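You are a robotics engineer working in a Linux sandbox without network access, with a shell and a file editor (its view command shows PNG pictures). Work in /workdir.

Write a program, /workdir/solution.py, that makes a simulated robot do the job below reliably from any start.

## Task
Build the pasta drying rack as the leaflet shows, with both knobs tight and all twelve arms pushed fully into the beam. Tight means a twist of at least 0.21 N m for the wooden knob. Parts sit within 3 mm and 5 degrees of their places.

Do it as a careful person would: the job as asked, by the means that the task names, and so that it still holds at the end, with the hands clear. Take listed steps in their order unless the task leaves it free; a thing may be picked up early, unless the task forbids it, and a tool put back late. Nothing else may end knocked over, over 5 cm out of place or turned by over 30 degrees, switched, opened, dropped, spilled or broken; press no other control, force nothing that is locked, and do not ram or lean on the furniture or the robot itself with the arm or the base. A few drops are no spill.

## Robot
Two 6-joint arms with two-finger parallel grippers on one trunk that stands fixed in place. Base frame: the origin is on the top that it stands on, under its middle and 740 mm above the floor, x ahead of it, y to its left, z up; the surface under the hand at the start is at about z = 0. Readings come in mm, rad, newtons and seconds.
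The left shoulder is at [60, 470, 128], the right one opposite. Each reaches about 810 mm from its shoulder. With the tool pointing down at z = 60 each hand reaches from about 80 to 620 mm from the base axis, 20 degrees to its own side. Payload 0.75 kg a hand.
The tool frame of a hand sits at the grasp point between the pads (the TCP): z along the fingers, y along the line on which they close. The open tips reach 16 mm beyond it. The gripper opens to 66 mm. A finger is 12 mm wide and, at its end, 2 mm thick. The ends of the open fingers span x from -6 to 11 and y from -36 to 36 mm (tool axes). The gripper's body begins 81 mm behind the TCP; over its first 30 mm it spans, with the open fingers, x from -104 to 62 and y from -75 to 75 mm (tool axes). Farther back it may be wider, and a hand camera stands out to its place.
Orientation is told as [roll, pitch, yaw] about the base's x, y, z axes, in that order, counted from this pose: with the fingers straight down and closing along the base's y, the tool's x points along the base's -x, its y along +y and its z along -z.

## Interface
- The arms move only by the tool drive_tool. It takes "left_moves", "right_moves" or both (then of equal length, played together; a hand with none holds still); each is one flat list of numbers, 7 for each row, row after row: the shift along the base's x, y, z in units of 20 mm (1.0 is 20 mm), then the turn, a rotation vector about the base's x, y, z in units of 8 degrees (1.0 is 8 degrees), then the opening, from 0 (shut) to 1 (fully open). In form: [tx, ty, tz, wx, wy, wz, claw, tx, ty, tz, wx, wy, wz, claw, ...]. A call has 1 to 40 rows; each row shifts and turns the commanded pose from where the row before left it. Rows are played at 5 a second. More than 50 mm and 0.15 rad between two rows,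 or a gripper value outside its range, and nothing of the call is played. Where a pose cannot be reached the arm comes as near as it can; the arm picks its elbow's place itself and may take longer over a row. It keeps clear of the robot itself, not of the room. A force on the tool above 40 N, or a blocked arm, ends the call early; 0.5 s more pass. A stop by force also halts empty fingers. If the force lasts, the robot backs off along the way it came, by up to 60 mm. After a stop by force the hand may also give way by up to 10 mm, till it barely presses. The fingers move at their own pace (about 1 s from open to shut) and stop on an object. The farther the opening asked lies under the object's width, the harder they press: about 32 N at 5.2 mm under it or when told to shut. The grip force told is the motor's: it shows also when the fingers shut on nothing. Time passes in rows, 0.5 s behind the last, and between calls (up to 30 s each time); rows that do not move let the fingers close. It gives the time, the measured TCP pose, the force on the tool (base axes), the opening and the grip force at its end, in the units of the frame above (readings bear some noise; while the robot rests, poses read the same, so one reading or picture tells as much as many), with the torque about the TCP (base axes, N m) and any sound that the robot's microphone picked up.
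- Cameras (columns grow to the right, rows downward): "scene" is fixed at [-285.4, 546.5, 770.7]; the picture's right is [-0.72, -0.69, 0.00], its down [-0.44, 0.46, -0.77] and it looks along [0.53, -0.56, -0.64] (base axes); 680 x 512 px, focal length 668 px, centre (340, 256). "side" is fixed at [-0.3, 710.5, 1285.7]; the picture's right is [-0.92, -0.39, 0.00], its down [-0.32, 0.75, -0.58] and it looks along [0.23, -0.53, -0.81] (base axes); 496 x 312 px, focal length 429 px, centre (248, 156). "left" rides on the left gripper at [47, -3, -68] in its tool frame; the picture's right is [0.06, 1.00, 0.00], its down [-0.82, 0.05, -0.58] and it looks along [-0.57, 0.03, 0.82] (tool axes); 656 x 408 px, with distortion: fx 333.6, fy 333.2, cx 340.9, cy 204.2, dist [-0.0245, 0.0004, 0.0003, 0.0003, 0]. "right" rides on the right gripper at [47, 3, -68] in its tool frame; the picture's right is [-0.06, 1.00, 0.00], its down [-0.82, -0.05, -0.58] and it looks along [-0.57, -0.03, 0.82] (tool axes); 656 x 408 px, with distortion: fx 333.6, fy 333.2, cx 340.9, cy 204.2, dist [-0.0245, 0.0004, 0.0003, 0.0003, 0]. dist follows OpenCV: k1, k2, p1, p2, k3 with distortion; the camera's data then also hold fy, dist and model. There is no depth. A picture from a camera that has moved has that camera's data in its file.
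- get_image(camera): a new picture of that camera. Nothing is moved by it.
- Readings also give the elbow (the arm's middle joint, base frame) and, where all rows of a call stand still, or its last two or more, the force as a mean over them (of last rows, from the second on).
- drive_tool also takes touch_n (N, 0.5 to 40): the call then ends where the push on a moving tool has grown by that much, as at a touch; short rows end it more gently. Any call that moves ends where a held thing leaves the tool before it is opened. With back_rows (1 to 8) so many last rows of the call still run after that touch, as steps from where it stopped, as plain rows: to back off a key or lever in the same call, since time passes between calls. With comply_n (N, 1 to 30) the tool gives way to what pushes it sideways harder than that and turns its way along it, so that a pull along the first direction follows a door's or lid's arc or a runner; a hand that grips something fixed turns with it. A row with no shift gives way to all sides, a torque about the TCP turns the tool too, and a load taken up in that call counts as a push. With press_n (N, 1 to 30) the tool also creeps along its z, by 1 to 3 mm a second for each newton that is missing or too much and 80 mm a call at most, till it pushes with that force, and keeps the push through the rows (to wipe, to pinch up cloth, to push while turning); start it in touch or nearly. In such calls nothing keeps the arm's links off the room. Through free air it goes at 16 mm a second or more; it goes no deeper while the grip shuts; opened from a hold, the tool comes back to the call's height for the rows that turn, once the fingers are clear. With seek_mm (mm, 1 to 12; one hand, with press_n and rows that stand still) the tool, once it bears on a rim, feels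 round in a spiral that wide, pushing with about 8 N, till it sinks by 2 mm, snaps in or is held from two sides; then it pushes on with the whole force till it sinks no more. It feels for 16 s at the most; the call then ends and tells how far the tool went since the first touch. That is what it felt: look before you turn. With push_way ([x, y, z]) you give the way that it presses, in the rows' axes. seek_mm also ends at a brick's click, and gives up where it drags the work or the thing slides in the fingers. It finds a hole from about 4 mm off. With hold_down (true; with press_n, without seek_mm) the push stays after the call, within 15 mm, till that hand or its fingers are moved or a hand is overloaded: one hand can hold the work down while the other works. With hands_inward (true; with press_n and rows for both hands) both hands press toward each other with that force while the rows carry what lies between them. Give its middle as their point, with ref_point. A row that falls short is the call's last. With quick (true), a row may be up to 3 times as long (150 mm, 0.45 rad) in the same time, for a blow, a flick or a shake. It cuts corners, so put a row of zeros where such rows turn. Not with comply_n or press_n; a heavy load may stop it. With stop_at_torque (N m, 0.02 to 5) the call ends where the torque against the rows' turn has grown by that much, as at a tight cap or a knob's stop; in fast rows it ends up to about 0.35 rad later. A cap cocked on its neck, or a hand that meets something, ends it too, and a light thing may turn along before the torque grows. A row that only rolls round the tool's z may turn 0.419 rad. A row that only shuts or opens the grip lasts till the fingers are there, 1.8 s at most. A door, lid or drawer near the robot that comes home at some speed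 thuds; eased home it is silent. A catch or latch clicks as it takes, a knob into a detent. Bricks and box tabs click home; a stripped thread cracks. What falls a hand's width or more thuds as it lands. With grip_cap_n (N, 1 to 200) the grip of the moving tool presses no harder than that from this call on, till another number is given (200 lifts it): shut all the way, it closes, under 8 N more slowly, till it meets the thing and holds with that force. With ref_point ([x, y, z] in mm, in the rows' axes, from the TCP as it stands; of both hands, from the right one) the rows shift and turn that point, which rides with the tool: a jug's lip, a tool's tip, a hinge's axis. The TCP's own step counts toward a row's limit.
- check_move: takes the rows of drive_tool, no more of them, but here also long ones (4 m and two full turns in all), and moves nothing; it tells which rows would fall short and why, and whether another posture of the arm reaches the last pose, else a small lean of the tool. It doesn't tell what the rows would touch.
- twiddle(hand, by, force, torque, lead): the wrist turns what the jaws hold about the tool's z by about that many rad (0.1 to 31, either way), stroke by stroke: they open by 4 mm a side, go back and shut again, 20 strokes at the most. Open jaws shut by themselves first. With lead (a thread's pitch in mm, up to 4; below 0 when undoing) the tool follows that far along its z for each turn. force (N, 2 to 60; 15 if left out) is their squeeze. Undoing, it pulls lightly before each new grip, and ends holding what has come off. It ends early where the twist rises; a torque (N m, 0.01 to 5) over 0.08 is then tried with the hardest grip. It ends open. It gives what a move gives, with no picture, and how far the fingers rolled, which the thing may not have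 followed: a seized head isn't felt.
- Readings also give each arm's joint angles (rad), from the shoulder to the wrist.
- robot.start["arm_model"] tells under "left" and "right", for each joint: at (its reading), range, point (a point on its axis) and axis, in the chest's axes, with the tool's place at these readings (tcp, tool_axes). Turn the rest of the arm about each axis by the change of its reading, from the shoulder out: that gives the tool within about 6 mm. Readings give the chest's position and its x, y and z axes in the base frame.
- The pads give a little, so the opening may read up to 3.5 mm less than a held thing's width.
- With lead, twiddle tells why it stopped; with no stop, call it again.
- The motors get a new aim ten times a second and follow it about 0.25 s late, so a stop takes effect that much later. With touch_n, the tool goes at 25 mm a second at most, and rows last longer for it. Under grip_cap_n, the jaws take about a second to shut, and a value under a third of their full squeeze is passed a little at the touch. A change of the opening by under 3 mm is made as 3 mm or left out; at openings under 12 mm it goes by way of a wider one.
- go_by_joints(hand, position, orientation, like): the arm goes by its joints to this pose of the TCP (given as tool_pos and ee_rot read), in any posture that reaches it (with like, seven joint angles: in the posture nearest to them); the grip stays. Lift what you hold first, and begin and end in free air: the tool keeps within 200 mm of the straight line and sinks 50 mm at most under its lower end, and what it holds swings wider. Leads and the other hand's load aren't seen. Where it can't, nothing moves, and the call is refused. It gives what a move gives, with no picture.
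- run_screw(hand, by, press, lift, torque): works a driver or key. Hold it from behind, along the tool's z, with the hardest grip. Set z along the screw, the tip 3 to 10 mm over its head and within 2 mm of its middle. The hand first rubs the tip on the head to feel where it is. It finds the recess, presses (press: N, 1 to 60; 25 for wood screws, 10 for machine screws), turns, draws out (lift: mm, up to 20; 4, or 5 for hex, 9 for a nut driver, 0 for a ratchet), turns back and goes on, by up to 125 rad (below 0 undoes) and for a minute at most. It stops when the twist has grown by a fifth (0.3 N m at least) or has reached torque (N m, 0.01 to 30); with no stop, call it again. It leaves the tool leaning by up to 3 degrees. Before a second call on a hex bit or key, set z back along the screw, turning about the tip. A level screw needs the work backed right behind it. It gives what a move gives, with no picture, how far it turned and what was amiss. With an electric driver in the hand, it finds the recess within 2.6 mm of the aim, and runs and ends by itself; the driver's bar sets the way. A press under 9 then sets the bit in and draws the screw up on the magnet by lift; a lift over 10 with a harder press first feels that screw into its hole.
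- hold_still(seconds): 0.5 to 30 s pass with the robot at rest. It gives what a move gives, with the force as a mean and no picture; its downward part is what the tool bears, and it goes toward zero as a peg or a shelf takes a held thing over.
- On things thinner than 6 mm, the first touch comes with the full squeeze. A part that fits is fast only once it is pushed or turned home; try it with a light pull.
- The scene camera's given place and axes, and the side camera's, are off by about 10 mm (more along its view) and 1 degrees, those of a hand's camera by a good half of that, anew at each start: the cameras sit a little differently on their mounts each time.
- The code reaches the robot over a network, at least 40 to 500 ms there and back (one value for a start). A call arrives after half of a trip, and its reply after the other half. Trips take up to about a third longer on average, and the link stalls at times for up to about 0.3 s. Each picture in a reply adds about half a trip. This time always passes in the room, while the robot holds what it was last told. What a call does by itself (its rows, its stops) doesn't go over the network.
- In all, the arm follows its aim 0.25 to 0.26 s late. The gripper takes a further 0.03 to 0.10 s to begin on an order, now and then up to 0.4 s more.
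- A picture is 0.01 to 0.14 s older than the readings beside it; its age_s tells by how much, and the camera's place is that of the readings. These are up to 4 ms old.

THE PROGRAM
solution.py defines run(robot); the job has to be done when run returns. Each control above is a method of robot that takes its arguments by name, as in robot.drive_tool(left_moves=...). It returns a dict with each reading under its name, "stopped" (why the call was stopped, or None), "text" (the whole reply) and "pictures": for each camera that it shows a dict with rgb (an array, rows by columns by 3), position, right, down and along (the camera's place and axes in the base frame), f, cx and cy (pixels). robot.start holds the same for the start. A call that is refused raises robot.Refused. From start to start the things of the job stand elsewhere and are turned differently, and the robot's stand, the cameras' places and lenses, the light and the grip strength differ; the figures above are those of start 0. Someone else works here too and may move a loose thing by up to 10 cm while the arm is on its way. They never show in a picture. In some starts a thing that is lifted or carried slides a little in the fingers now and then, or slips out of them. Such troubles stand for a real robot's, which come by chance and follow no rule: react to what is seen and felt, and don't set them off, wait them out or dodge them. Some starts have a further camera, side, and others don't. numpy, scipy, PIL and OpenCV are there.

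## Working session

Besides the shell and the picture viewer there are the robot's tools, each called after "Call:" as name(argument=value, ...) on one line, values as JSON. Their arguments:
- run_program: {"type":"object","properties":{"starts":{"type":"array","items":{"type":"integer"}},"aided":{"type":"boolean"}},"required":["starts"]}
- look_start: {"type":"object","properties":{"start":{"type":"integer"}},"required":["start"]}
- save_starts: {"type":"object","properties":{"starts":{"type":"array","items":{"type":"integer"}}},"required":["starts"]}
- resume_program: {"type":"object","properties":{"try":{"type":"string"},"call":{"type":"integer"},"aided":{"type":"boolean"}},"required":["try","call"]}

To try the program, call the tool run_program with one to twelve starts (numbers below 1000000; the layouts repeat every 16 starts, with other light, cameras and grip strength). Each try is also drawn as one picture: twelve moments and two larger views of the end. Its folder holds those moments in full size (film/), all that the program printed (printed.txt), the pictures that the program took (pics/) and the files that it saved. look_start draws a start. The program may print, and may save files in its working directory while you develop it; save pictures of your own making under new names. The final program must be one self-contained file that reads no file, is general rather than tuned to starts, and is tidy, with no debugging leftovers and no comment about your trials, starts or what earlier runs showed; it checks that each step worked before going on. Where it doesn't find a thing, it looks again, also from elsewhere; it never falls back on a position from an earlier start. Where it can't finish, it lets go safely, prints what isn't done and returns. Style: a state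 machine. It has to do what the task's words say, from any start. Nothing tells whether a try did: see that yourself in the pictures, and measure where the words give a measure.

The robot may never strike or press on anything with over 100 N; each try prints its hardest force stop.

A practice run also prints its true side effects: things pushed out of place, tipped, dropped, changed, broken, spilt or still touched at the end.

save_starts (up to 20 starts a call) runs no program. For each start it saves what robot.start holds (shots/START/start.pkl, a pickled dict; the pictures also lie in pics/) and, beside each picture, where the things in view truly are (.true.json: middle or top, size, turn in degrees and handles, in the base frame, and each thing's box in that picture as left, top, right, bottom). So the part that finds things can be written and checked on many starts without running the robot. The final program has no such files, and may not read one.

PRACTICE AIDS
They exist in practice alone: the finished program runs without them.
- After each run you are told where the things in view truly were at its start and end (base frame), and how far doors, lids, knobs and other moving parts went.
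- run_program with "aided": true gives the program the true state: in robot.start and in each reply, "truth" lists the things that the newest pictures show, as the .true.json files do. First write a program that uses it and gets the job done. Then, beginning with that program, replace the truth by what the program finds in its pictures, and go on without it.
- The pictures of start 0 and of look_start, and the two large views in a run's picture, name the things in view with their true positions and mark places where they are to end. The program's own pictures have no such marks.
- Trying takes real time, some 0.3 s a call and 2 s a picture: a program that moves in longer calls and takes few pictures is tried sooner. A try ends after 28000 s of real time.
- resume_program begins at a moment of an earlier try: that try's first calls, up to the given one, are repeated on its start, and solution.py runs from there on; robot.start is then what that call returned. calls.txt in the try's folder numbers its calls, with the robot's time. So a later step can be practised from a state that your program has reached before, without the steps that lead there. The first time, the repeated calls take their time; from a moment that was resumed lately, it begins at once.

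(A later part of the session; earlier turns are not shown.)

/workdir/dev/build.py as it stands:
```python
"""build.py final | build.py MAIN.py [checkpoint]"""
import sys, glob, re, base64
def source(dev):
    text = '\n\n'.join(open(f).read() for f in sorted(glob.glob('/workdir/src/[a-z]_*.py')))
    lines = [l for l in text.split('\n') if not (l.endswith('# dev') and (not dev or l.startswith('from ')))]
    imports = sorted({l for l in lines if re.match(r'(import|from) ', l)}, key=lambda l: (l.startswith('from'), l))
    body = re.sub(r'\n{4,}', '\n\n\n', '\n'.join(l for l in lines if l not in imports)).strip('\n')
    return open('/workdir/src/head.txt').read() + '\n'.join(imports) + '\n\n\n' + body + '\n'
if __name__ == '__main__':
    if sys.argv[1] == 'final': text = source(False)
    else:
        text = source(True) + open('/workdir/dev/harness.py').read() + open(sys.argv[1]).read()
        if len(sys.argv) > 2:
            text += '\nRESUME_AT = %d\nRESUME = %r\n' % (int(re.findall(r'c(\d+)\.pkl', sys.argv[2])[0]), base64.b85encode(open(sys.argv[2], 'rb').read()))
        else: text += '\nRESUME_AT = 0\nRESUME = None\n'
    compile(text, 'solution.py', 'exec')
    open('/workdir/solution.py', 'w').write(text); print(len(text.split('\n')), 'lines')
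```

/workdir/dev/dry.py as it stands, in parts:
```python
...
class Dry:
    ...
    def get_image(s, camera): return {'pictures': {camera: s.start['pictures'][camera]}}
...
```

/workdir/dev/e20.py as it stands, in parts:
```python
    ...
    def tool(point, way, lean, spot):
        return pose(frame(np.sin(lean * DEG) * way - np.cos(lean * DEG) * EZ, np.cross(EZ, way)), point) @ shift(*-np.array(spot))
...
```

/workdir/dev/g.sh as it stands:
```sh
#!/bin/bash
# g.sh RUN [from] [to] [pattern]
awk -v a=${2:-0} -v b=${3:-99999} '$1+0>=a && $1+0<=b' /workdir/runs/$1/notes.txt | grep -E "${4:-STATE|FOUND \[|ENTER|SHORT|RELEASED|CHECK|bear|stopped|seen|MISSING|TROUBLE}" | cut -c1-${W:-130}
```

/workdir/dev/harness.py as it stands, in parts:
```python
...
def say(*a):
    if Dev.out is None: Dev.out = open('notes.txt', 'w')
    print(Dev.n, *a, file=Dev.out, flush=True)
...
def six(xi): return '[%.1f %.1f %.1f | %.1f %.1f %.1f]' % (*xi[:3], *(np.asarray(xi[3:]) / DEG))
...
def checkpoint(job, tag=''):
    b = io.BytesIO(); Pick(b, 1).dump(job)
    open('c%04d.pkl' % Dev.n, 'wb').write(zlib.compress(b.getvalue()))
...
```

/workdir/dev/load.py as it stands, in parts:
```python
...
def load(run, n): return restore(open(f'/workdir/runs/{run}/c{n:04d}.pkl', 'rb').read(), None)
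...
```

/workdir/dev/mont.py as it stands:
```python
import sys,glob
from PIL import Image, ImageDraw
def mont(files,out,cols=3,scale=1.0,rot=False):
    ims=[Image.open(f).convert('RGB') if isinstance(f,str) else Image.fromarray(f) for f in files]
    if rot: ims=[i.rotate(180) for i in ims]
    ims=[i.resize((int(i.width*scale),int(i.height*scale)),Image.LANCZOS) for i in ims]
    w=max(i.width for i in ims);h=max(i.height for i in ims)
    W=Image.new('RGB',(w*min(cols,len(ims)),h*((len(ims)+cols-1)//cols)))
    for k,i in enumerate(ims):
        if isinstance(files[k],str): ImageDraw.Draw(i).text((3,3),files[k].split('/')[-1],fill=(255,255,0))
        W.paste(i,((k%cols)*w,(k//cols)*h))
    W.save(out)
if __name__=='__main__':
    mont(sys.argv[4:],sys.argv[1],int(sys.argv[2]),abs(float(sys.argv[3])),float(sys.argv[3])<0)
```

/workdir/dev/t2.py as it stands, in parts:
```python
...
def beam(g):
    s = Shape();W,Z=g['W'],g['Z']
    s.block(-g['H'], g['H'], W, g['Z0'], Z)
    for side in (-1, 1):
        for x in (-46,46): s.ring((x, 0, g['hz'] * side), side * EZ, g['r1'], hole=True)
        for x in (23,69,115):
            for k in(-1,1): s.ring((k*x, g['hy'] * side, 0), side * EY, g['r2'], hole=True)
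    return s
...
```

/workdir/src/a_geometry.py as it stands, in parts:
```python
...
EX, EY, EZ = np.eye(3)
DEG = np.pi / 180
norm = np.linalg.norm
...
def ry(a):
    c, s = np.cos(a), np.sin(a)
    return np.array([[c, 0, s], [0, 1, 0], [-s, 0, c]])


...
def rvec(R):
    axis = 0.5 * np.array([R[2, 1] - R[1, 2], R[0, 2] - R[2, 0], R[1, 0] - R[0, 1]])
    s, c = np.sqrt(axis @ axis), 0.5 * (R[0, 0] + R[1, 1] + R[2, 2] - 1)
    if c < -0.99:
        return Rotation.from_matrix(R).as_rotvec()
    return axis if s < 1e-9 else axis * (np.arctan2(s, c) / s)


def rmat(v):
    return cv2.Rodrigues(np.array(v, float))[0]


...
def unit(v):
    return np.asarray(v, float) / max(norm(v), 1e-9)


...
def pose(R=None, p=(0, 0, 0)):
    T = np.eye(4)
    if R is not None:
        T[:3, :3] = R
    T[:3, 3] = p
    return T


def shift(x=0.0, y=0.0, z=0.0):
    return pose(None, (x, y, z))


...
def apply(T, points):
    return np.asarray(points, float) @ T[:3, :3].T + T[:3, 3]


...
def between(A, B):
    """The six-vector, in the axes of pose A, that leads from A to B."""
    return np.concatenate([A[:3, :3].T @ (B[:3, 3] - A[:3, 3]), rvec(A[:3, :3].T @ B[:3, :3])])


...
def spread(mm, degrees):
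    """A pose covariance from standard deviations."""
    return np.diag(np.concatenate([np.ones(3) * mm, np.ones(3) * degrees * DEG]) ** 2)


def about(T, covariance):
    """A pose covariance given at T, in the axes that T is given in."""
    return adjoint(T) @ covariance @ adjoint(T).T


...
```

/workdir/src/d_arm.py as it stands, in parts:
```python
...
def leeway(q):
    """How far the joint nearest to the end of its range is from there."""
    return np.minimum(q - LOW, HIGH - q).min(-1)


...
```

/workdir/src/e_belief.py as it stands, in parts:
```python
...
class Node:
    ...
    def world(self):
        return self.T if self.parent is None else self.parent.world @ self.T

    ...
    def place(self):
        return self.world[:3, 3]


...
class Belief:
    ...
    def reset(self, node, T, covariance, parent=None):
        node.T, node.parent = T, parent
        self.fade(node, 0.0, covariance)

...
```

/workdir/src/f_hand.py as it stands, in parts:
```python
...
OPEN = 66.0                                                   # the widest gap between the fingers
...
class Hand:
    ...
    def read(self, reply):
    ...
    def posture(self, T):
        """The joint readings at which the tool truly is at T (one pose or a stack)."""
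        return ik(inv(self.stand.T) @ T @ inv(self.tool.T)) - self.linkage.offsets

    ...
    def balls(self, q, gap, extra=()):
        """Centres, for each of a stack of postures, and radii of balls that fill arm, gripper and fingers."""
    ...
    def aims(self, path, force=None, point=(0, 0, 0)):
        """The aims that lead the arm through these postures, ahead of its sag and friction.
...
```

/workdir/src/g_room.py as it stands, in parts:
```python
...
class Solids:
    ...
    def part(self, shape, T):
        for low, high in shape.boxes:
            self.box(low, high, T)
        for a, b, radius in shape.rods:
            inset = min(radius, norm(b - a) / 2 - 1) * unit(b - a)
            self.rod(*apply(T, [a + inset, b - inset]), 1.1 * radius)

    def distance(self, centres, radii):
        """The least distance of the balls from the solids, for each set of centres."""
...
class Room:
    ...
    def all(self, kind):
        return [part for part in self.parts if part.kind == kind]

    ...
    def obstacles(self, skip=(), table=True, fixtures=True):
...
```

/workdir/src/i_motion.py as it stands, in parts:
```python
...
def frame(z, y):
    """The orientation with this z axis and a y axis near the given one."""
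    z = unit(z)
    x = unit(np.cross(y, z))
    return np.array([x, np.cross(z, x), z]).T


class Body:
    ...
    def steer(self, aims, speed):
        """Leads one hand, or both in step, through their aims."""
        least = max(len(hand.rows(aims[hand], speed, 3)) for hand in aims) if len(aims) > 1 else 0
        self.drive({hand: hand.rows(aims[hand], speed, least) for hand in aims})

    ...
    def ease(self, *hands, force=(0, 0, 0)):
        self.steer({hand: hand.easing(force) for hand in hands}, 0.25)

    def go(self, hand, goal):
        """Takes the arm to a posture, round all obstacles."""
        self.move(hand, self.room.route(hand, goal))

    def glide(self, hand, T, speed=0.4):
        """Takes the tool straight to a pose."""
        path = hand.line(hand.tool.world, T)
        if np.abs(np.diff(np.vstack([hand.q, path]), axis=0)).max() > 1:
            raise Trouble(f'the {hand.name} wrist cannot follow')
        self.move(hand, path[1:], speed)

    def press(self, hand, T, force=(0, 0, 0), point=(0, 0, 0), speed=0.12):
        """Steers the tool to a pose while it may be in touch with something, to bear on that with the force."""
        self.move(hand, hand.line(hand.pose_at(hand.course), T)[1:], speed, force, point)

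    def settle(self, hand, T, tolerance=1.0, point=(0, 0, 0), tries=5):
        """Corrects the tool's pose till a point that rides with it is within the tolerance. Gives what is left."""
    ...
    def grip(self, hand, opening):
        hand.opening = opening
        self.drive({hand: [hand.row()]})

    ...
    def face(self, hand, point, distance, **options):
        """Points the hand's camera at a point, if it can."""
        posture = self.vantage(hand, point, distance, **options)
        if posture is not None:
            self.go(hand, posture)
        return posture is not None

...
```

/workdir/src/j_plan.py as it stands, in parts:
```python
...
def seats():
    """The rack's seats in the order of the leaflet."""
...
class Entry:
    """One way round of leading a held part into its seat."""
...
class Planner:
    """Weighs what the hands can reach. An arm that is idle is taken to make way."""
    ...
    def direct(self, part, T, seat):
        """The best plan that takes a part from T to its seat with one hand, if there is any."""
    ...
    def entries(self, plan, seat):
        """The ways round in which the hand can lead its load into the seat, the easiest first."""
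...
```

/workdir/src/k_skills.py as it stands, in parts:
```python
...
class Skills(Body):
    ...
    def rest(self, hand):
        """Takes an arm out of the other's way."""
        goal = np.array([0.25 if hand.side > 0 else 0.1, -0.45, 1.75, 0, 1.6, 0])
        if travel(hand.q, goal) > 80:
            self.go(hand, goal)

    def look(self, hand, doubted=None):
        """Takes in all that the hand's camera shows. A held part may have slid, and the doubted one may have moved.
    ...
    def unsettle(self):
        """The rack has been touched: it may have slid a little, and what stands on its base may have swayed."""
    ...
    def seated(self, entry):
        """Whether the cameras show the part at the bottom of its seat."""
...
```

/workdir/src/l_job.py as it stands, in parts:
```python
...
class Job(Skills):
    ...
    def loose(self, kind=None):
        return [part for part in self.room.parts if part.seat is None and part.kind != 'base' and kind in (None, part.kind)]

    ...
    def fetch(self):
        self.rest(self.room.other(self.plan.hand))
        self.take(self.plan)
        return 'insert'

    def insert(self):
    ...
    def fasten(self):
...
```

```bash
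cd /workdir; cat dev/e20.py; W=210 dev/g.sh 030_start14 0 9999 "drive_tool|PUSH|PULL|seen|CHECK|stopped" | head -90
```

```text
def main(robot, job):
    self = job; left, right = self.room.hands; beam, = self.room.all('beam')
    seats_ = [s for s in self.seats if s.kind == 'arm' and s.part]; seat = seats_[4]; part = seat.part
    def measure():
        for s in seats_: self.belief.reset(s.part, s.T @ shift(-66) @ pose(ry(2.2 * DEG)) @ shift(66), about(shift(-66), spread((2, .3, .3), 1)), beam)
        left.opening = OPEN; self.face(left, part.place, 190); self.unsettle(); self.look(left, beam)
        self.face(left, part.place, 190, way=unit([0, -1, -.4])); self.look(left, beam)
        for s in seats_: say('AT', six(between(s.T, s.part.T)))
    measure()
    way = beam.world[:3, :3] @ seat.way
    def tool(point, way, lean, spot):
        return pose(frame(np.sin(lean * DEG) * way - np.cos(lean * DEG) * EZ, np.cross(EZ, way)), point) @ shift(*-np.array(spot))
    spots = {left: (3, 0, 9), right: (-1.5, 0, 15.5)}; ways = {left: way, right: -way}
    T = {left: tool(apply(beam.world @ seat.T, (-20, 0, -1)), way, 35, spots[left]), right: tool(apply(beam.world, (seat.T[0, 3], -20, 0)), -way, 40, spots[right])}
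    for h in (right, left):
        h.opening = OPEN; away = T[h] @ shift(z=-45)
        self.go(h, h.posture(away)); self.look(h, beam)
    T = {left: tool(apply(beam.world @ seat.T, (-20, 0, -1)), way, 35, spots[left]), right: tool(apply(beam.world, (seat.T[0, 3], -20, 0)), -way, 40, spots[right])}
    for h in (right, left):
        self.grip(h, 26); self.settle(h, shift(*(-7 * ways[h] * (h is right))) @ T[h], 1.0)
    self.grip(left, 0); T[left] = shift(z=1.5) @ T[left] @ shift(3, 0, 9) @ pose(ry(3.5 * DEG)) @ shift(-3, 0, -9); self.press(left, T[left]); self.press(right, T[right])
    checkpoint(self)
    for F in (3, 6, 9, 11):
        self.steer({h: h.aims([h.course], F * ways[h], spots[h]) for h in T}, 0.15)
        d = {h: beam.world[:3, :3].T @ (apply(h.tool.world, spots[h]) - apply(T[h], spots[h])) for h in T}
        say('AT', F, d[left], d[right], '%.1f' % (d[left] - d[right])[1], left.force, right.force)
        if F in (11,): robot.get_image(camera='left'); robot.get_image(camera='scene')
    self.steer({h: h.aims([h.course], 0 * way) for h in T}, 0.15)
    self.ease(left, right); self.grip(left, 26)
    for h in (left, right): self.press(h, T[h] @ shift(z=-45), speed=.2)
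    self.rest(right); measure()
    point = apply(beam.world, (0, 0, 13)); self.rest(left)
    self.go(right, right.posture(tool(point + 50 * EZ, -way, 5, (3.5, 0, 16)))); self.poke(right, point, 20)
    self.grip(right, 60); self.settle(right, pose(frame(-EZ, way), point - 5 * EZ) if 0 else right.tool.world)
    self.go(right, right.posture(shift(*(30 * way)) @ T[right])); self.grip(right, 20); self.settle(right, shift(*(6 * way)) @ T[right]); self.press(right, shift(*(-14 * way)) @ T[right], -2 * way)
756 drive_tool {'left_moves': 3} t1213.8 p[282.9, 37.2, 343.3] F[6.0, -14.6, 8.5] M[0.29, 0.03, 0.07] gap66.0 
758 drive_tool {'left_moves': 21} t1219.7 p[293.0, 99.7, 299.6] F[6.5, -7.8, 3.2] M[0.22, 0.03, -0.14] gap66.0 
760 drive_tool {'right_moves': 14} t1223.8 p[315.7, -121.9, 287.1] F[-5.8, -5.8, -2.6] M[-0.28, 0.11, 0.19] gap66.0 
762 drive_tool {'left_moves': 4} t1226.1 p[299.2, 24.2, 285.6] F[-6.1, 8.2, -5.7] M[0.07, 0.16, -0.07] gap66.0 
764 drive_tool {'right_moves': 1} t1228.0 p[316.8, -120.4, 288.2] F[0.5, 0.0, 1.8] M[-0.27, 0.11, 0.18] gap25.8 
765 drive_tool {'right_moves': 6} t1229.8 p[309.7, -107.1, 252.3] F[1.0, -1.3, 4.3] M[-0.26, 0.14, 0.22] gap25.8 
766 drive_tool {'right_moves': 1} t1230.7 p[311.7, -104.2, 253.0] F[-6.4, -5.9, -3.7] M[0.06, -0.28, -0.21] gap25.8 
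767 drive_tool {'left_moves': 1} t1232.0 p[299.2, 23.2, 285.9] F[-6.2, 9.7, -5.4] M[-0.15, -0.02, 0.02] gap25.8 
768 drive_tool {'left_moves': 6} t1233.8 p[300.1, -4.9, 249.4] F[0.4, 0.1, 4.4] M[0.2, 0.24, -0.11] gap25.8 
769 drive_tool {'left_moves': 1} t1234.7 p[300.1, -6.2, 248.2] F[-4.1, 6.6, -1.2] M[0.1, 0.0, -0.02] gap25.8 
770 drive_tool {'left_moves': 1} t1235.7 p[300.8, -7.1, 250.4] F[-3.7, 7.2, -4.3] M[-0.13, -0.2, 0.07] gap25.8 
771 drive_tool {'left_moves': 1} t1236.5 p[300.6, -6.4, 247.9] F[8.7, -13.3, 3.9] M[0.19, 0.26, -0.07] gap25.8 
772 drive_tool {'left_moves': 1} t1237.4 p[299.1, -5.6, 250.0] F[4.1, -6.2, -3.4] M[0.0, -0.02, 0.01] gap25.8 
773 drive_tool {'left_moves': 1} t1238.6 p[300.2, -4.9, 251.2] F[3.5, -6.8, -0.4] M[-0.09, -0.11, 0.08] gap8.5 
774 drive_tool {'left_moves': 8} t1240.9 p[300.3, -6.9, 253.7] F[-6.1, 10.3, -4.5] M[-0.31, -0.06, 0.1] gap8.5 
775 drive_tool {'right_moves': 4} t1242.4 p[314.4, -100.7, 252.8] F[-6.4, -9.7, -3.3] M[-0.03, 0.22, 0.16] gap25.8 
776 drive_tool {'left_moves': 5, 'right_moves': 5} t1244.0 p[300.5, -5.6, 253.0] F[-2.9, 13.4, 0.1] M[0.32, -0.06, -0.06] gap8.5 p[316.0, -99.3, 254.4] F[-3.4, -13.9, -2.0] M[-0.19, -0.22, 0.12] gap25.8 
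777 drive_tool {'left_moves': 5, 'right_moves': 5} t1245.7 p[300.6, -7.5, 253.8] F[-1.0, 14.2, 2.7] M[0.59, -0.01, -0.05] gap8.5 p[315.5, -96.3, 258.5] F[0.5, -18.1, 0.1] M[-0.3, -0.14, 0.2] gap25.8 
778 drive_tool {'left_moves': 5, 'right_moves': 5} t1247.4 p[300.2, -11.4, 254.5] F[-2.3, 16.8, -1.1] M[0.57, -0.07, -0.05] gap8.5 p[305.6, -87.0, 262.9] F[-2.9, -20.9, -3.2] M[-0.15, -0.33, 0.07] gap25.8 
779 drive_tool {'left_moves': 4, 'right_moves': 4} t1248.9 p[299.6, -14.2, 255.4] F[2.6, 12.7, 2.1] M[0.6, -0.08, -0.07] gap8.5 p[299.4, -79.2, 267.9] F[2.8, -16.0, 2.9] M[-0.38, -0.01, 0.09] gap26.2 
782 drive_tool {'left_moves': 10, 'right_moves': 10} t1252.0 p[299.2, -10.4, 254.1] F[1.8, -1.0, 3.2] M[-0.19, 0.05, 0.04] gap8.5 p[309.7, -93.3, 255.8] F[0.8, 1.4, 3.6] M[0.03, 0.12, -0.01] gap25.8 
783 drive_tool {'left_moves': 3, 'right_moves': 3} t1253.2 p[299.1, -10.3, 254.0] F[2.3, -3.7, 1.8] M[0.16, -0.04, -0.01] gap8.5 p[312.2, -95.4, 255.2] F[-4.8, -5.8, -4.4] M[0.18, -0.03, -0.08] gap25.8 
784 drive_tool {'left_moves': 1} t1254.3 p[298.7, -10.4, 254.1] F[3.1, -4.7, 2.0] M[0.16, -0.05, 0.02] gap26.5 heard: thud
785 drive_tool {'left_moves': 8} t1256.5 p[298.0, 17.3, 287.9] F[3.1, -5.2, -4.2] M[-0.27, -0.09, 0.06] gap26.5 
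786 drive_tool {'right_moves': 8} t1258.9 p[315.0, -126.4, 287.2] F[2.3, 3.4, -5.4] M[0.23, -0.15, -0.15] gap25.8 
787 drive_tool {'right_moves': 14} t1262.4 p[320.2, -444.9, 308.3] F[6.7, 0.8, 3.2] M[0.14, -0.32, 0.03] gap25.8 
788 drive_tool {'left_moves': 21} t1267.3 p[283.8, 40.5, 344.3] F[3.8, -8.1, 1.1] M[0.09, 0.17, 0.02] gap66.0 
790 drive_tool {'left_moves': 21} t1273.0 p[294.1, 103.1, 298.7] F[7.9, -8.7, 4.9] M[0.29, 0.08, -0.19] gap66.0 
792 drive_tool {'left_moves': 16} t1277.5 p[311.6, 533.7, 309.8] F[7.3, 1.4, 5.3] M[-0.03, -0.31, -0.04] gap66.0 
793 drive_tool {'right_moves': 14} t1281.0 p[241.2, -74.5, 319.3] F[-6.2, -12.9, -10.7] M[0.25, -0.24, -0.05] gap25.8 
794 drive_tool {'right_moves': 9} t1283.4 p[238.6, -72.6, 290.3] F[8.3, 16.4, 8.8] M[-0.27, 0.25, 0.02] gap8.2 
795 drive_tool {'right_moves': 8} t1285.7 p[239.6, -78.0, 271.5] F[-1.2, -4.4, 11.8] M[0.19, -0.05, 0.01] gap7.8 
796 drive_tool {'right_moves': 8} t1288.0 p[238.4, -71.9, 316.6] F[-6.4, -14.4, -10.4] M[0.26, -0.22, -0.07] gap8.2 
797 drive_tool {'right_moves': 1} t1289.5 p[238.2, -71.0, 316.4] F[2.8, 5.6, 6.7] M[-0.3, 0.17, -0.03] gap59.5 
798 drive_tool {'right_moves': 8} t1291.8 p[314.4, -126.4, 251.6] F[6.9, 7.4, 3.7] M[-0.24, 0.1, 0.18] gap59.5 
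799 drive_tool {'right_moves': 1} t1293.3 p[315.3, -126.8, 252.0] F[6.8, 6.0, 2.1] M[-0.04, -0.16, -0.14] gap19.7 
800 drive_tool {'right_moves': 5} t1294.9 p[310.7, -104.1, 254.2] F[-4.9, -7.1, -2.2] M[-0.07, 0.28, 0.2] gap19.7 
801 drive_tool {'right_moves': 1} t1295.8 p[311.7, -102.5, 254.1] F[0.7, -0.7, 4.7] M[-0.16, 0.16, 0.17] gap19.7 
802 drive_tool {'right_moves': 1} t1296.7 p[309.6, -102.3, 250.8] F[-4.0, -1.0, 0.2] M[0.05, -0.26, -0.19] gap19.7 
803 drive_tool {'right_moves': 4} t1298.1 p[310.7, -103.7, 254.1] F[3.8, 3.0, -3.7] M[0.02, 0.17, 0.1] gap19.7 
804 drive_tool {'right_moves': 1} t1299.0 p[312.6, -102.4, 254.6] F[-6.7, -5.9, -3.5] M[0.0, -0.17, -0.09] gap19.7 
805 drive_tool {'right_moves': 8} t1301.2 p[305.4, -79.0, 255.5] F[-5.4, -8.8, -2.7] M[-0.25, 0.09, 0.22] gap19.7 
```

```bash
cd /workdir; ls runs/027_start14 | grep -v -E '^(v|c)[0-9]'; ls runs/027_start14/film; python3 -c "
import cv2; print(cv2.imread('runs/027_start14/film.png').shape)"; cat shots/14/pics/000_scene.true.json | head -c 1500
```

```text
calls.txt
film
film.png
log.pkl
notes.txt
pics
printed.txt
solution.py
00_939s.png
01_939s.png
02_990s.png
03_990s.png
04_1047s.png
05_1047s.png
06_1110s.png
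07_1110s.png
08_1169s.png
09_1169s.png
10_1212s.png
11_1212s.png
(1000, 1280, 3)
{"time_s": 0.0, "things": [{"name": "rack base", "centre": [316.0, -107.0, 15.0], "size": [70.0, 270.0, 30.0], "yaw": 100.0, "tilt": 0, "foot_top_z": [0.0, 30.0], "box": [300, 221, 449, 313]}, {"name": "cross foot", "centre": [282.0, 63.0, 15.0], "size": [160.0, 30.0, 30.0], "yaw": -5.0, "tilt": 0, "foot_top_z": [0.0, 30.0], "box": [290, 301, 370, 377]}, {"name": "rack post", "centre": [367.0, -6.0, 15.0], "size": [30.0, 30.0, 262.0], "yaw": -91.0, "tilt": 90, "foot_top_z": [0.0, 30.0], "box": [262, 248, 378, 332]}, {"name": "cross foot", "centre": [331.0, -337.0, 15.0], "size": [160.0, 30.0, 30.0], "yaw": -3.0, "tilt": 0, "foot_top_z": [0.0, 30.0], "box": [398, 163, 472, 219]}, {"name": "rack post", "centre": [379.0, -258.0, 15.0], "size": [30.0, 30.0, 262.0], "yaw": -90.0, "tilt": 90, "foot_top_z": [0.0, 30.0], "box": [340, 171, 451, 240]}, {"name": "rack beam", "centre": [301.0, 151.0, 13.0], "size": [40.0, 270.0, 26.0], "yaw": 90.0, "tilt": 0, "foot_top_z": [0.0, 26.0], "box": [219, 314, 360, 429]}, {"name": "drying arm", "centre": [262.0, 286.0, 19.0], "size": [150.0, 10.0, 10.0], "yaw": -92.0, "tilt": 0, "foot_top_z": [14.0, 24.0], "box": [210, 408, 284, 483]}, {"name": "drying arm", "centre": [302.0, 284.0, 19.0], "size": [150.0, 10.0, 10.0], "yaw": -92.0, "tilt": 0, "foot_top_z": [14.0, 24.0], "box": [191, 392, 265, 466]}, {"name": "drying arm", "centre": [342.0, 283.0, 19.0], "size": [150.0, 10.0, 10.0], "yaw": -92.0, "tilt": 0, "foot_top_z": [14.0, 24.0], "box": [17
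```

View /workdir/runs/027_start14/film.png

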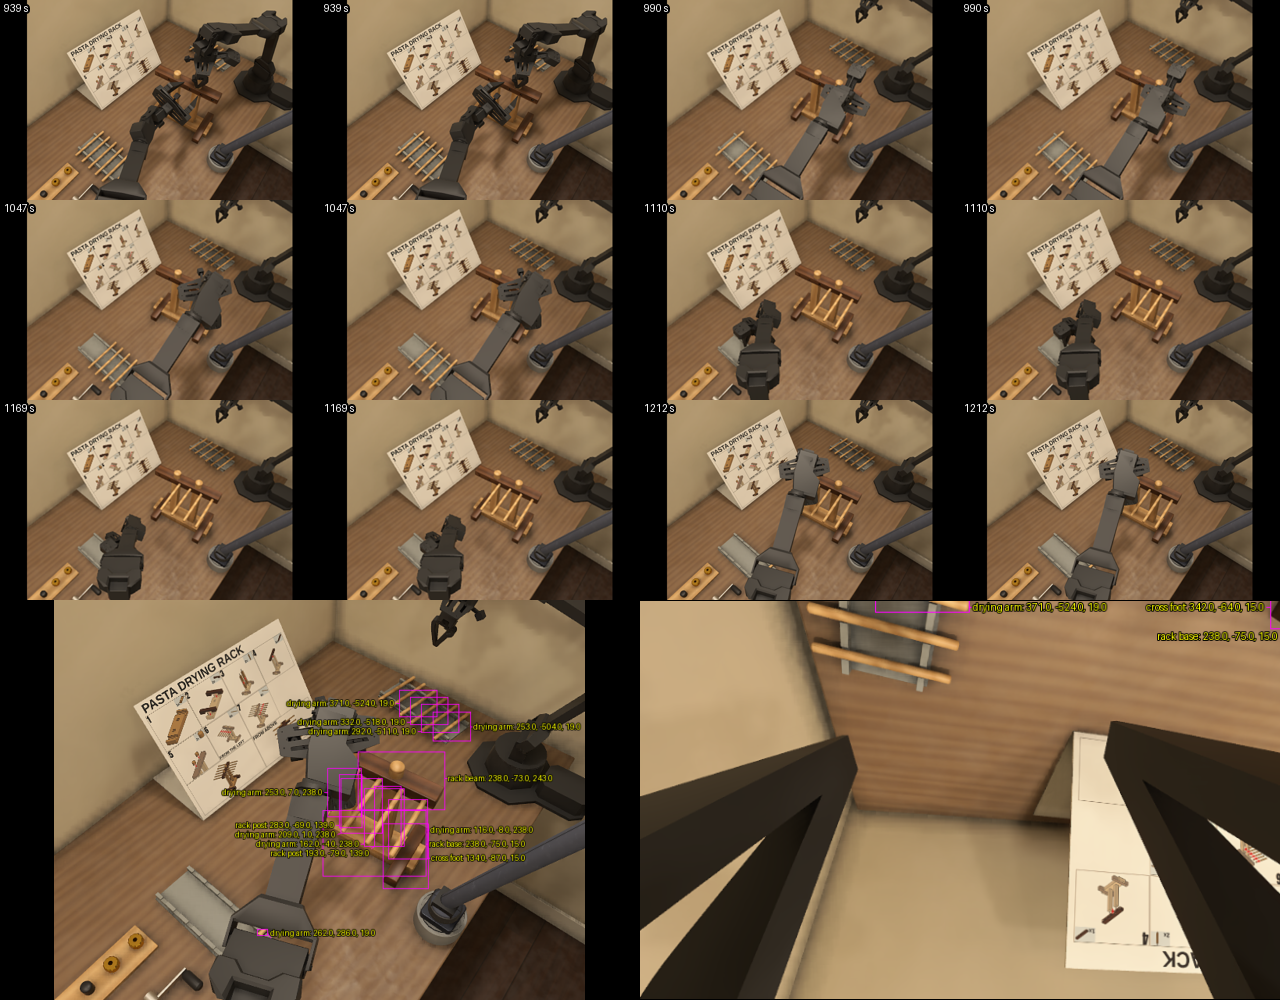

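```bash
cd /workdir; cat > dev/e21.py <<'EOF'
def upgrade(job):
    if not hasattr(job.room, 'lost'): job.room.lost = []
    for hand in job.room.hands:
        if not hasattr(hand, 'samples'): hand.samples = np.full(6, 25.)
    for seat, new in zip(job.seats, seats()):
        for k, v in vars(new).items():
            if k not in ('part', 'troubles') or not hasattr(seat, k): setattr(seat, k, v)
        if seat.kind in ('foot', 'post') and seat.part is not None and norm(seat.part.T[:3, 3] - seat.T[:3, 3]) > (1 if seat.kind == 'foot' else 3):
            job.belief.reset(seat.part, seat.T, spread(*((.25, .2) if seat.kind == 'foot' else ((.2, 1, 1), .6))), job.room.base)
    return job
def main(robot, job):
    self = upgrade(job); left, right = self.room.hands; beam, = self.room.all('beam')
    Planner.holder = lambda s, seat: s.room.all(seat.holder)[0].world
    say('AT', [(p.kind, p.place.round()) for p in self.room.parts if p.kind != 'arm'])
    options = [(self.planner.direct(p, p.world, s), s) for s in self.seats if s.kind == 'arm' and (beam.world @ s.T)[1, 3] < beam.place[1] and abs(s.T[0, 3]) < 80 for p in self.loose('arm')]
    self.plan, self.seat = min(options, key=lambda o: o[0].cost)
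    say('AT', self.plan.cost, self.plan.hand and self.plan.hand.name, self.seat.T[:3, 3])
    self.fetch(); self.insert(); self.fasten(); self.grip(self.plan.hand, OPEN); self.seated(self.entry)
    checkpoint(self)
EOF
ls runs/016_start14/c*.pkl; python3 dev/build.py dev/e21.py runs/016_start14/c0163.pkl; cd dev; python3 dry.py 14 016_start14; grep -E "AT|Error|Trouble" ../tmp/dry/notes.txt | cut -c1-600
```

```text
runs/016_start14/c0094.pkl
runs/016_start14/c0103.pkl
runs/016_start14/c0116.pkl
runs/016_start14/c0125.pkl
runs/016_start14/c0128.pkl
runs/016_start14/c0139.pkl
runs/016_start14/c0151.pkl
runs/016_start14/c0160.pkl
runs/016_start14/c0163.pkl
runs/016_start14/c0179.pkl
2192 lines
Traceback (most recent call last):
  File "/workdir/solution.py", line 2164, in run
    main(robot, restore(base64.b85decode(RESUME), robot) if RESUME else None)
    ~~~~^^^^^^^^^^^^^^^^^^^^^^^^^^^^^^^^^^^^^^^^^^^^^^^^^^^^^^^^^^^^^^^^^^^^^
  File "/workdir/solution.py", line 2187, in main
    self.fetch(); self.insert(); self.fasten(); self.grip(self.plan.hand, OPEN); self.seated(self.entry)
                  ~~~~~~~~~~~^^
  File "/workdir/solution.py", line 2056, in insert
    raise Trouble(f'the {self.seat.name} cannot be led in with this grasp')
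sol.Trouble: the arm cannot be led in with this grasp

calls 181 real 1 s, cpu 2 s
163 AT [('base', array([ 315., -107.,   15.])), ('beam', array([301., 153.,  13.])), ('post', array([ 270., -115.,  130.])), ('post', array([360., -98., 130.])), ('foot', array([ 212., -126.,   15.])), ('foot', array([418., -87.,  15.])), ('knob', array([ 443., -206.,   11.])), ('knob', array([ 507., -365.,   11.]))]
163 AT 1.3515065277063314 right [-69. -77.   0.]
    raise Trouble(f'the {self.seat.name} cannot be led in with this grasp')
sol.Trouble: the arm cannot be led in with this grasp
```

```bash
cd /workdir; python3 - <<'EOF'
s=open('dev/e21.py').read()
s=s.replace("    self.fetch(); self.insert()","""    def entries(s, plan, seat):
        e = Entry(s.room, plan, seat, 90); c, r = plan.hand.balls(plan.hand.posture(np.array([e.hover, e.tool(*e.steps[0][:2]), e.tool((0, 0, 3))])), 10)
        say('AT', s.room.obstacles([plan.part, beam], table=False).distance(c, r), (c[..., 2] - r).min(1)); return [e]
    Planner.entries = entries
    self.fetch(); self.insert()""")
open('dev/e21.py','w').write(s)
EOF
python3 dev/build.py dev/e21.py runs/016_start14/c0163.pkl; cd dev; python3 dry.py 14 016_start14; grep -E "AT|Error|Trouble" ../tmp/dry/notes.txt | cut -c1-200
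```

```text
2196 lines
Traceback (most recent call last):
  File "/workdir/solution.py", line 2164, in run
    main(robot, restore(base64.b85decode(RESUME), robot) if RESUME else None)
    ~~~~^^^^^^^^^^^^^^^^^^^^^^^^^^^^^^^^^^^^^^^^^^^^^^^^^^^^^^^^^^^^^^^^^^^^^
  File "/workdir/solution.py", line 2191, in main
    self.fetch(); self.insert(); self.fasten(); self.grip(self.plan.hand, OPEN); self.seated(self.entry)
                  ~~~~~~~~~~~^^
  File "/workdir/solution.py", line 2063, in insert
    raise Trouble(f'the {self.seat.name} does not go in')
sol.Trouble: the arm does not go in

calls 255 real 2 s, cpu 3 s
163 AT [('base', array([ 315., -107.,   15.])), ('beam', array([301., 153.,  13.])), ('post', array([ 270., -115.,  130.])), ('post', array([360., -98., 130.])), ('foot', array([ 212., -126.,   15.]))
163 AT 1.3515065277063314 right [-69. -77.   0.]
181 AT [15.21  2.5  34.31] [24.4   2.41 14.63]
    raise Trouble(f'the {self.seat.name} does not go in')
sol.Trouble: the arm does not go in
```

Call:
resume_program(try="016_start14", call=163)

```text
start 14: the program ran to its end; ended at 335 s after 11 calls; force stops 0; side effects: pr arm r4 is still touched; picture: runs/031_start14/film.png
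truly, at the start (base frame, mm): rack base middle [316.0, -107.0, 15.0], turned 100.0 degrees; cross foot middle [282.0, 63.0, 15.0], turned -5.0 degrees; rack post middle [367.0, -6.0, 15.0], turned -91.0 degrees; cross foot middle [331.0, -337.0, 15.0], turned -3.0 degrees; rack post middle [379.0, -258.0, 15.0], turned -90.0 degrees; rack beam middle [301.0, 151.0, 13.0], turned 90.0 degrees; drying arm middle [262.0, 286.0, 19.0], turned -92.0 degrees; drying arm middle [302.0, 284.0, 19.0], turned -92.0 degrees; drying arm middle [342.0, 283.0, 19.0], turned -92.0 degrees; drying arm middle [382.0, 281.0, 19.0], turned -92.0 degrees; drying arm middle [422.0, 279.0, 19.0], turned -92.0 degrees; drying arm middle [462.0, 278.0, 19.0], turned -92.0 degrees; drying arm middle [253.0, -504.0, 19.0], turned -100.0 degrees; drying arm middle [292.0, -511.0, 19.0], turned -100.0 degrees; drying arm middle [332.0, -518.0, 19.0], turned -100.0 degrees; drying arm middle [371.0, -524.0, 19.0], turned -100.0 degrees
truly, at the end (base frame, mm): rack base middle [313.0, -109.0, 15.0], turned 100.0 degrees; cross foot middle [210.0, -127.0, 15.0], turned -80.0 degrees; rack post middle [268.0, -117.0, 139.0], turned -80.0 degrees; cross foot middle [417.0, -90.0, 15.0], turned -80.0 degrees; rack post middle [358.0, -101.0, 139.0], turned 10.0 degrees; rack beam middle [301.0, 151.0, 13.0], turned 90.0 degrees; drying arm middle [262.0, 286.0, 19.0], turned -92.0 degrees; drying arm middle [302.0, 284.0, 19.0], turned -92.0 degrees; drying arm middle [342.0, 283.0, 19.0], turned -92.0 degrees; drying arm middle [382.0, 281.0, 19.0], turned -92.0 degrees; drying arm middle [422.0, 279.0, 19.0], turned -92.0 degrees; drying arm middle [462.0, 278.0, 19.0], turned -92.0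 degrees; drying arm middle [253.0, -504.0, 19.0], turned -100.0 degrees; drying arm middle [292.0, -511.0, 19.0], turned -100.0 degrees; drying arm middle [332.0, -518.0, 19.0], turned -100.0 degrees; drying arm middle [371.0, -524.0, 19.0], turned -100.0 degrees
85decode(RESUME), robot) if RESUME else None)
    ~~~~^^^^^^^^^^^^^^^^^^^^^^^^^^^^^^^^^^^^^^^^^^^^^^^^^^^^^^^^^^^^^^^^^^^^^
  File "solution.py", line 2191, in main
    self.fetch(); self.insert(); self.fasten(); self.grip(self.plan.hand, OPEN); self.seated(self.entry)
                  ~~~~~~~~~~~^^
  File "solution.py", line 2061, in insert
    if self.enter(self.entry):
       ~~~~~~~~~~^^^^^^^^^^^^
  File "solution.py", line 1810, in enter
    self.glide(hand, entry.tool(place, tilt), 0.3)
    ~~~~~~~~~~^^^^^^^^^^^^^^^^^^^^^^^^^^^^^^^^^^^^
  File "solution.py", line 1321, in glide
    raise Trouble(f'the {hand.name} wrist cannot follow')
<run_path>.Trouble: the right wrist cannot follow

calls 174 real 31 s, cpu 3 s
```

```bash
cd /workdir; W=230 dev/g.sh 031_start14 0 9999 "drive_tool|seen|AT|follow right (arm|beam)" | tail -12
```

```text
168   follow right arm 19 n37 s0.93 ok  [0.0 0.0 0.1 | -0.0 -0.0 -0.1] chi 1
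168   follow right arm 18 n29 s1.00 ok  [-0.0 -0.1 0.0 | 0.0 -0.0 0.0] chi 1
168   follow right arm 22 n67 s1.00 ok  [0.1 0.0 0.1 | -0.0 0.0 0.1] chi 2
169 drive_tool {'right_moves': 5} t321.9 p[408.9, -548.8, 30.0] F[1.5, 1.3, 4.7] M[-0.02, 0.28, -0.17] gap27.9 
170 drive_tool {'right_moves': 1} t322.8 p[407.6, -550.9, 29.4] F[10.2, 1.5, -4.9] M[-0.03, 0.22, -0.18] gap27.9 
171 drive_tool {'right_moves': 1} t324.0 p[407.8, -551.0, 30.2] F[9.7, 0.4, -0.1] M[-0.17, 0.27, -0.04] gap8.5 
172 drive_tool {'right_moves': 6} t325.9 p[407.3, -550.3, 90.4] F[2.5, -0.3, -6.5] M[-0.01, -0.28, 0.13] gap8.5 
172 AT [ 8.53  5.93 32.47] [15.7  -6.3   4.94]
173 drive_tool {'right_moves': 34} t334.2 p[234.4, 50.7, 29.0] F[0.6, 3.4, 4.3] M[-0.39, 0.04, 0.0] gap8.5 
174   follow right beam 11 n132 s0.94 ok  [0.1 -0.5 0.6 | 0.2 -0.3 -0.0] chi 3
174   follow right arm 22 n46 s0.96 ok  [0.4 0.1 -0.3 | 0.0 -2.0 0.3] chi 8
174   seen [-23.2 -0.5 17.3 | 0.0 13.0 -0.2]
```

```bash
cd /workdir; python3 - <<'EOF'
import pickle
log=pickle.load(open('runs/031_start14/log.pkl','rb'))
for n,c,kw,e in log:
    if c=='drive_tool' and 'right_moves' in kw: print(n,e['right_joint angles'],e['right_ee_rot'], e['right_tool_pos'])
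EOF
python3 dev/mont.py tmp/m.jpg 1 0.7 runs/031_start14/v0174_right.jpg
```

```text
165 [0.117, 0.195, 0.0, 1.887, -0.485, 1.271, 2.124] [0.012, -0.492, -1.815] [415.3, -517.8, 87.9]
167 [0.072, 0.23, 0.0, 1.965, -0.52, 1.161, 2.154] [0.01, -0.497, -1.822] [407.3, -536.3, 55.4]
169 [0.037, 0.288, 0.0, 1.983, -0.543, 1.086, 2.161] [0.002, -0.495, -1.815] [408.9, -548.8, 30.0]
170 [0.031, 0.283, 0.0, 1.993, -0.55, 1.073, 2.166] [0.011, -0.496, -1.819] [407.6, -550.9, 29.4]
171 [0.031, 0.276, 0.0, 1.998, -0.553, 1.065, 2.168] [0.02, -0.494, -1.82] [407.8, -551.0, 30.2]
172 [0.03, 0.157, 0.0, 1.929, -0.501, 1.223, 2.056] [0.017, -0.483, -1.819] [407.3, -550.3, 90.4]
173 [1.25, 0.456, 0.0, 1.834, -0.073, 0.089, -0.22] [-0.276, -0.721, 1.644] [234.4, 50.7, 29.0]
```

View /workdir/tmp/m.jpg

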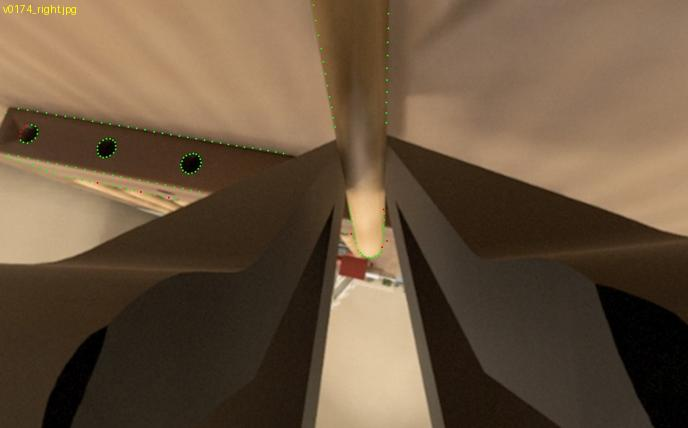

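```bash
cd /workdir; cat > dev/e22.py <<'EOF'
def main(robot, job):
    self = job; left, right = self.room.hands; beam, = self.room.all('beam')
    seats_ = [s for s in self.seats if s.kind == 'arm' and s.part]; seat = seats_[3]; part = seat.part
    def measure():
        for s in seats_: self.belief.reset(s.part, s.T @ shift(-66) @ pose(ry(2.2 * DEG)) @ shift(66), about(shift(-66), spread((2, .3, .3), 1.5)), beam)
        left.opening = OPEN
        for w in ([0.6, -1, -.5], [-0.6, -1, -.5]):
            self.face(left, part.place, 190, way=unit(w)); self.unsettle(); self.look(left, beam)
        for s in seats_: say('AT', six(between(s.T, s.part.T)))
    measure()
    way = beam.world[:3, :3] @ seat.way
    def tool(point, way, lean, spot):
        return pose(frame(np.sin(lean * DEG) * way - np.cos(lean * DEG) * EZ, np.cross(EZ, way)), point) @ shift(*-np.array(spot))
    spots = {left: (-4.3, 0, 8), right: (3, 0, 9)}; ways = {left: way, right: -way}
    def poses():
        rs = [pose(frame(-EZ, s * way), apply(beam.world, (seat.T[0, 3] + 19, 0, 0))) @ shift(-3, 0, -9) for s in (1, -1)]
        return {left: tool(apply(part.world, (75, 0, 0)), way, 21, spots[left]), right: max(rs, key=lambda T: leeway(right.posture(T)))}
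    T = poses()
    right.opening = OPEN; self.go(right, right.posture(T[right] @ shift(z=-50))); self.look(right, beam)
    self.go(left, left.posture(shift(*(-25 * way)) @ T[left] @ shift(z=-25))); self.look(left, beam)
    T = poses()
    self.glide(right, T[right], .2); self.settle(right, T[right], 1.0); self.grip(right, 0)
    self.grip(left, 3); self.settle(left, shift(*(-3 * way)) @ T[left], 1.0)
    checkpoint(self)
    C = dict(T)
    def ramp(forces):
        for F in forces:
            self.steer({h: h.aims([h.posture(C[h])], F * ways[h], spots[h]) for h in T}, 0.15)
            d = {h: apply(h.tool.world, spots[h]) - apply(T[h], spots[h]) for h in T}
            common = (d[left] + d[right]) @ way / 2
            for h in T:
                turn = rvec(T[h][:3, :3].T @ h.tool.world[:3, :3])
                C[h] = shift(*(-0.7 * (d[h] + (common - d[h] @ way) * way))) @ C[h] @ shift(*spots[h]) @ pose(rmat(-0.6 * turn)) @ shift(*-np.array(spots[h]))
            say('AT', F, d[left], d[right], '%.1f' % ((d[left] - d[right]) @ way), left.force, right.force)
    try:
        ramp(range(1, 32, 2)); robot.get_image(camera='left'); robot.get_image(camera='right'); ramp(range(28, -1, -2))
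    except Trouble as t: say('AT', t)
    self.ease(left, right)
    self.press(left, shift(*(-30 * way)) @ left.tool.world, speed=.2)
    self.ease(right); self.settle(right, T[right], 1.0); self.grip(right, OPEN); self.glide(right, T[right] @ shift(z=-60))
    self.rest(right); measure()
EOF
python3 dev/build.py dev/e22.py runs/027_start14/c0755.pkl; cd dev; python3 dry.py 14 027_start14; grep -E "Error|Trouble" ../tmp/dry/notes.txt | cut -c1-200
```

```text
2214 lines
calls 824 real 2 s, cpu 2 s
```

Call:
resume_program(try="027_start14", call=755)

```text
start 14: the program ran to its end; ended at 1275 s after 33 calls; force stops 1, the hardest at 40 N; side effects: none; picture: runs/032_start14/film.png
truly, at the start (base frame, mm): rack base middle [316.0, -107.0, 15.0], turned 100.0 degrees; cross foot middle [282.0, 63.0, 15.0], turned -5.0 degrees; rack post middle [367.0, -6.0, 15.0], turned -91.0 degrees; cross foot middle [331.0, -337.0, 15.0], turned -3.0 degrees; rack post middle [379.0, -258.0, 15.0], turned -90.0 degrees; rack beam middle [301.0, 151.0, 13.0], turned 90.0 degrees; drying arm middle [262.0, 286.0, 19.0], turned -92.0 degrees; drying arm middle [302.0, 284.0, 19.0], turned -92.0 degrees; drying arm middle [342.0, 283.0, 19.0], turned -92.0 degrees; drying arm middle [382.0, 281.0, 19.0], turned -92.0 degrees; drying arm middle [422.0, 279.0, 19.0], turned -92.0 degrees; drying arm middle [462.0, 278.0, 19.0], turned -92.0 degrees; drying arm middle [253.0, -504.0, 19.0], turned -100.0 degrees; drying arm middle [292.0, -511.0, 19.0], turned -100.0 degrees; drying arm middle [332.0, -518.0, 19.0], turned -100.0 degrees; drying arm middle [371.0, -524.0, 19.0], turned -100.0 degrees
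truly, at the end (base frame, mm): rack base middle [238.0, -76.0, 15.0], turned 96.0 degrees; cross foot middle [134.0, -87.0, 15.0], turned -84.0 degrees; rack post middle [193.0, -81.0, 139.0], turned -84.0 degrees; cross foot middle [342.0, -64.0, 15.0], turned -84.0 degrees; rack post middle [283.0, -71.0, 139.0], turned 6.0 degrees; rack beam middle [239.0, -76.0, 243.0], turned -84.0 degrees; drying arm middle [262.0, 286.0, 19.0], turned -92.0 degrees; drying arm middle [297.0, 7.0, 239.0], turned 97.0 degrees; drying arm middle [253.0, 3.0, 239.0], turned 96.0 degrees; drying arm middle [209.0, -2.0, 239.0], turned 95.0 degrees; drying arm middle [116.0, -11.0, 239.0], turned 96.0 degrees; drying arm middle [162.0, -7.0, 239.0], turned 96.0 degrees; drying arm middle [253.0, -504.0, 19.0], turned -100.0 degrees; drying arm middle [292.0, -511.0, 19.0], turned -100.0 degrees; drying arm middle [332.0, -518.0, 19.0], turned -100.0 degrees; drying arm middle [371.0, -524.0, 19.0], turned -100.0 degrees
calls 788 real 91 s, cpu 4 s
```

```bash
cd /workdir; W=200 dev/g.sh 032_start14 0 9999 "AT|heard|stopped"; ls runs/032_start14/*.jpg runs/032_start14/pics
```

```text
759 AT [-0.0 -3.2 -2.3 | -0.1 2.1 -2.7]
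759 AT [-0.0 -2.4 -2.2 | -0.0 2.1 -2.1]
759 AT [-1.4 -2.7 -2.3 | -0.1 2.2 -2.3]
759 AT [1.1 -0.9 -3.0 | -0.0 2.7 -0.8]
759 AT [1.5 1.2 -2.8 | 0.0 2.4 1.1]
772 AT 1 [2.22 0.05 3.17] [-0.6  -0.53  0.43] -0.2 [-5.9 13.6 -3.3] [ 9.  12.6  6.1]
773 AT 3 [3.13 0.26 2.69] [ 0.11 -0.24  0.52] -0.1 [-1.7 11.9  5.5] [ -4.5 -18.6   0.6]
774 AT 5 [2.78 0.11 2.46] [-0.02 -0.03  0.45] 0.2 [ 0.7 13.5  9.5] [ 6.9 -2.7 13.9]
775 AT 7 [1.89 0.24 2.15] [-0.39  0.53  0.31] 0.6 [ 2.5 16.1 13.4] [ -4.6 -28.4   0.3]
776 AT 9 [0.6  0.37 1.86] [-0.35  1.79  0.51] 1.6 [-5.5 33.6  2.2] [  8.1 -13.9  14.6]
777 drive_tool {'left_moves': 4, 'right_moves': 4} t1254.1 p[253.2, 85.4, 239.6] F[-1.3, 3.7, -2.5] M[-0.28, -0.07, 0.01] gap2.4 p[279.7, -73.7, 252.4] F[3.0, 6.1, 4.8] M[0.03, -0.08, -0.04] gap39.4 s
777 AT stopped in row 4 (left hand): the force on the tool passed its limit at 40 N (the readings are from after the stop); the commanded pose is now the measured one
788 AT [-0.0 1.1 -2.7 | 0.0 2.4 0.9]
788 AT [-0.1 2.1 -2.8 | 0.0 2.6 1.5]
788 AT [0.3 0.9 -2.8 | 0.0 2.5 0.4]
788 AT [1.7 2.5 -2.8 | 0.1 2.5 2.0]
788 AT [0.9 3.6 -2.8 | 0.1 2.4 2.9]
runs/032_start14/v0757_left.jpg
runs/032_start14/v0759_left.jpg
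runs/032_start14/v0761_right.jpg
runs/032_start14/v0763_left.jpg
runs/032_start14/v0786_left.jpg
runs/032_start14/v0788_left.jpg

runs/032_start14/pics:
823_left.json
823_left.png
825_left.json
825_left.png
827_left.json
827_left.png
829_right.json
829_right.png
831_left.json
831_left.png
854_left.json
854_left.png
856_left.json
856_left.png
```

```bash
cd /workdir; ls runs/032_start14/c*.pkl; python3 - <<'EOF'
s=open('dev/e22.py').read()
a=s.index("    right.opening = OPEN; self.go"); b=s.index("    C = dict(T)")
s=s[:a]+s[b:]
s=s.replace("C[h] = shift(*(-0.7 *","C[h] = shift(*(-0.15 *").replace("-0.6 * turn","-0.1 * turn")
s=s.replace("left.force, right.force)\n","left.force, right.force)\n            if max(norm(left.force), norm(right.force)) > 36 and forces[1] > forces[0]: break\n        return F\n")
s=s.replace("ramp(range(1, 32, 2)); robot","F = ramp(np.arange(1, 32, 1.5)); robot.hold_still(seconds=2); robot").replace("ramp(range(28, -1, -2))","ramp(np.arange(F - 2, -1, -3))")
open('dev/e23.py','w').write(s)
EOF
python3 dev/build.py dev/e23.py runs/032_start14/c0771.pkl; cd dev; python3 dry.py 14 032_start14; grep -E "Error|Trouble" ../tmp/dry/notes.txt | cut -c1-200
```

```text
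runs/032_start14/c0771.pkl
2210 lines
nd in aims})
    ~~~~~~~~~~^^^^^^^^^^^^^^^^^^^^^^^^^^^^^^^^^^^^^^^^^^^^^^^^^^^^^^^^^^^^^^
  File "/workdir/solution.py", line 1292, in drive
    reply = self.call('drive_tool', **{f'{hand.name}_moves': sum(rows[hand][first:first + 40], []) for hand in rows})
  File "/workdir/solution.py", line 1282, in call
    reply = getattr(self.robot, control)(**arguments)
  File "/workdir/solution.py", line 2152, in f
    r = getattr(s.robot, n)(**kw); s.add(n, kw, r)
  File "/workdir/dev/dry.py", line 21, in drive_tool
    return s.reply()
           ~~~~~~~^^
  File "/workdir/dev/dry.py", line 11, in reply
    q = kin.ik(h, T)[0] * kin.SG[h]
        ~~~~~~~~~~~~^^^
IndexError: list index out of range

calls 797 real 1 s, cpu 1 s
IndexError: list index out of range
```

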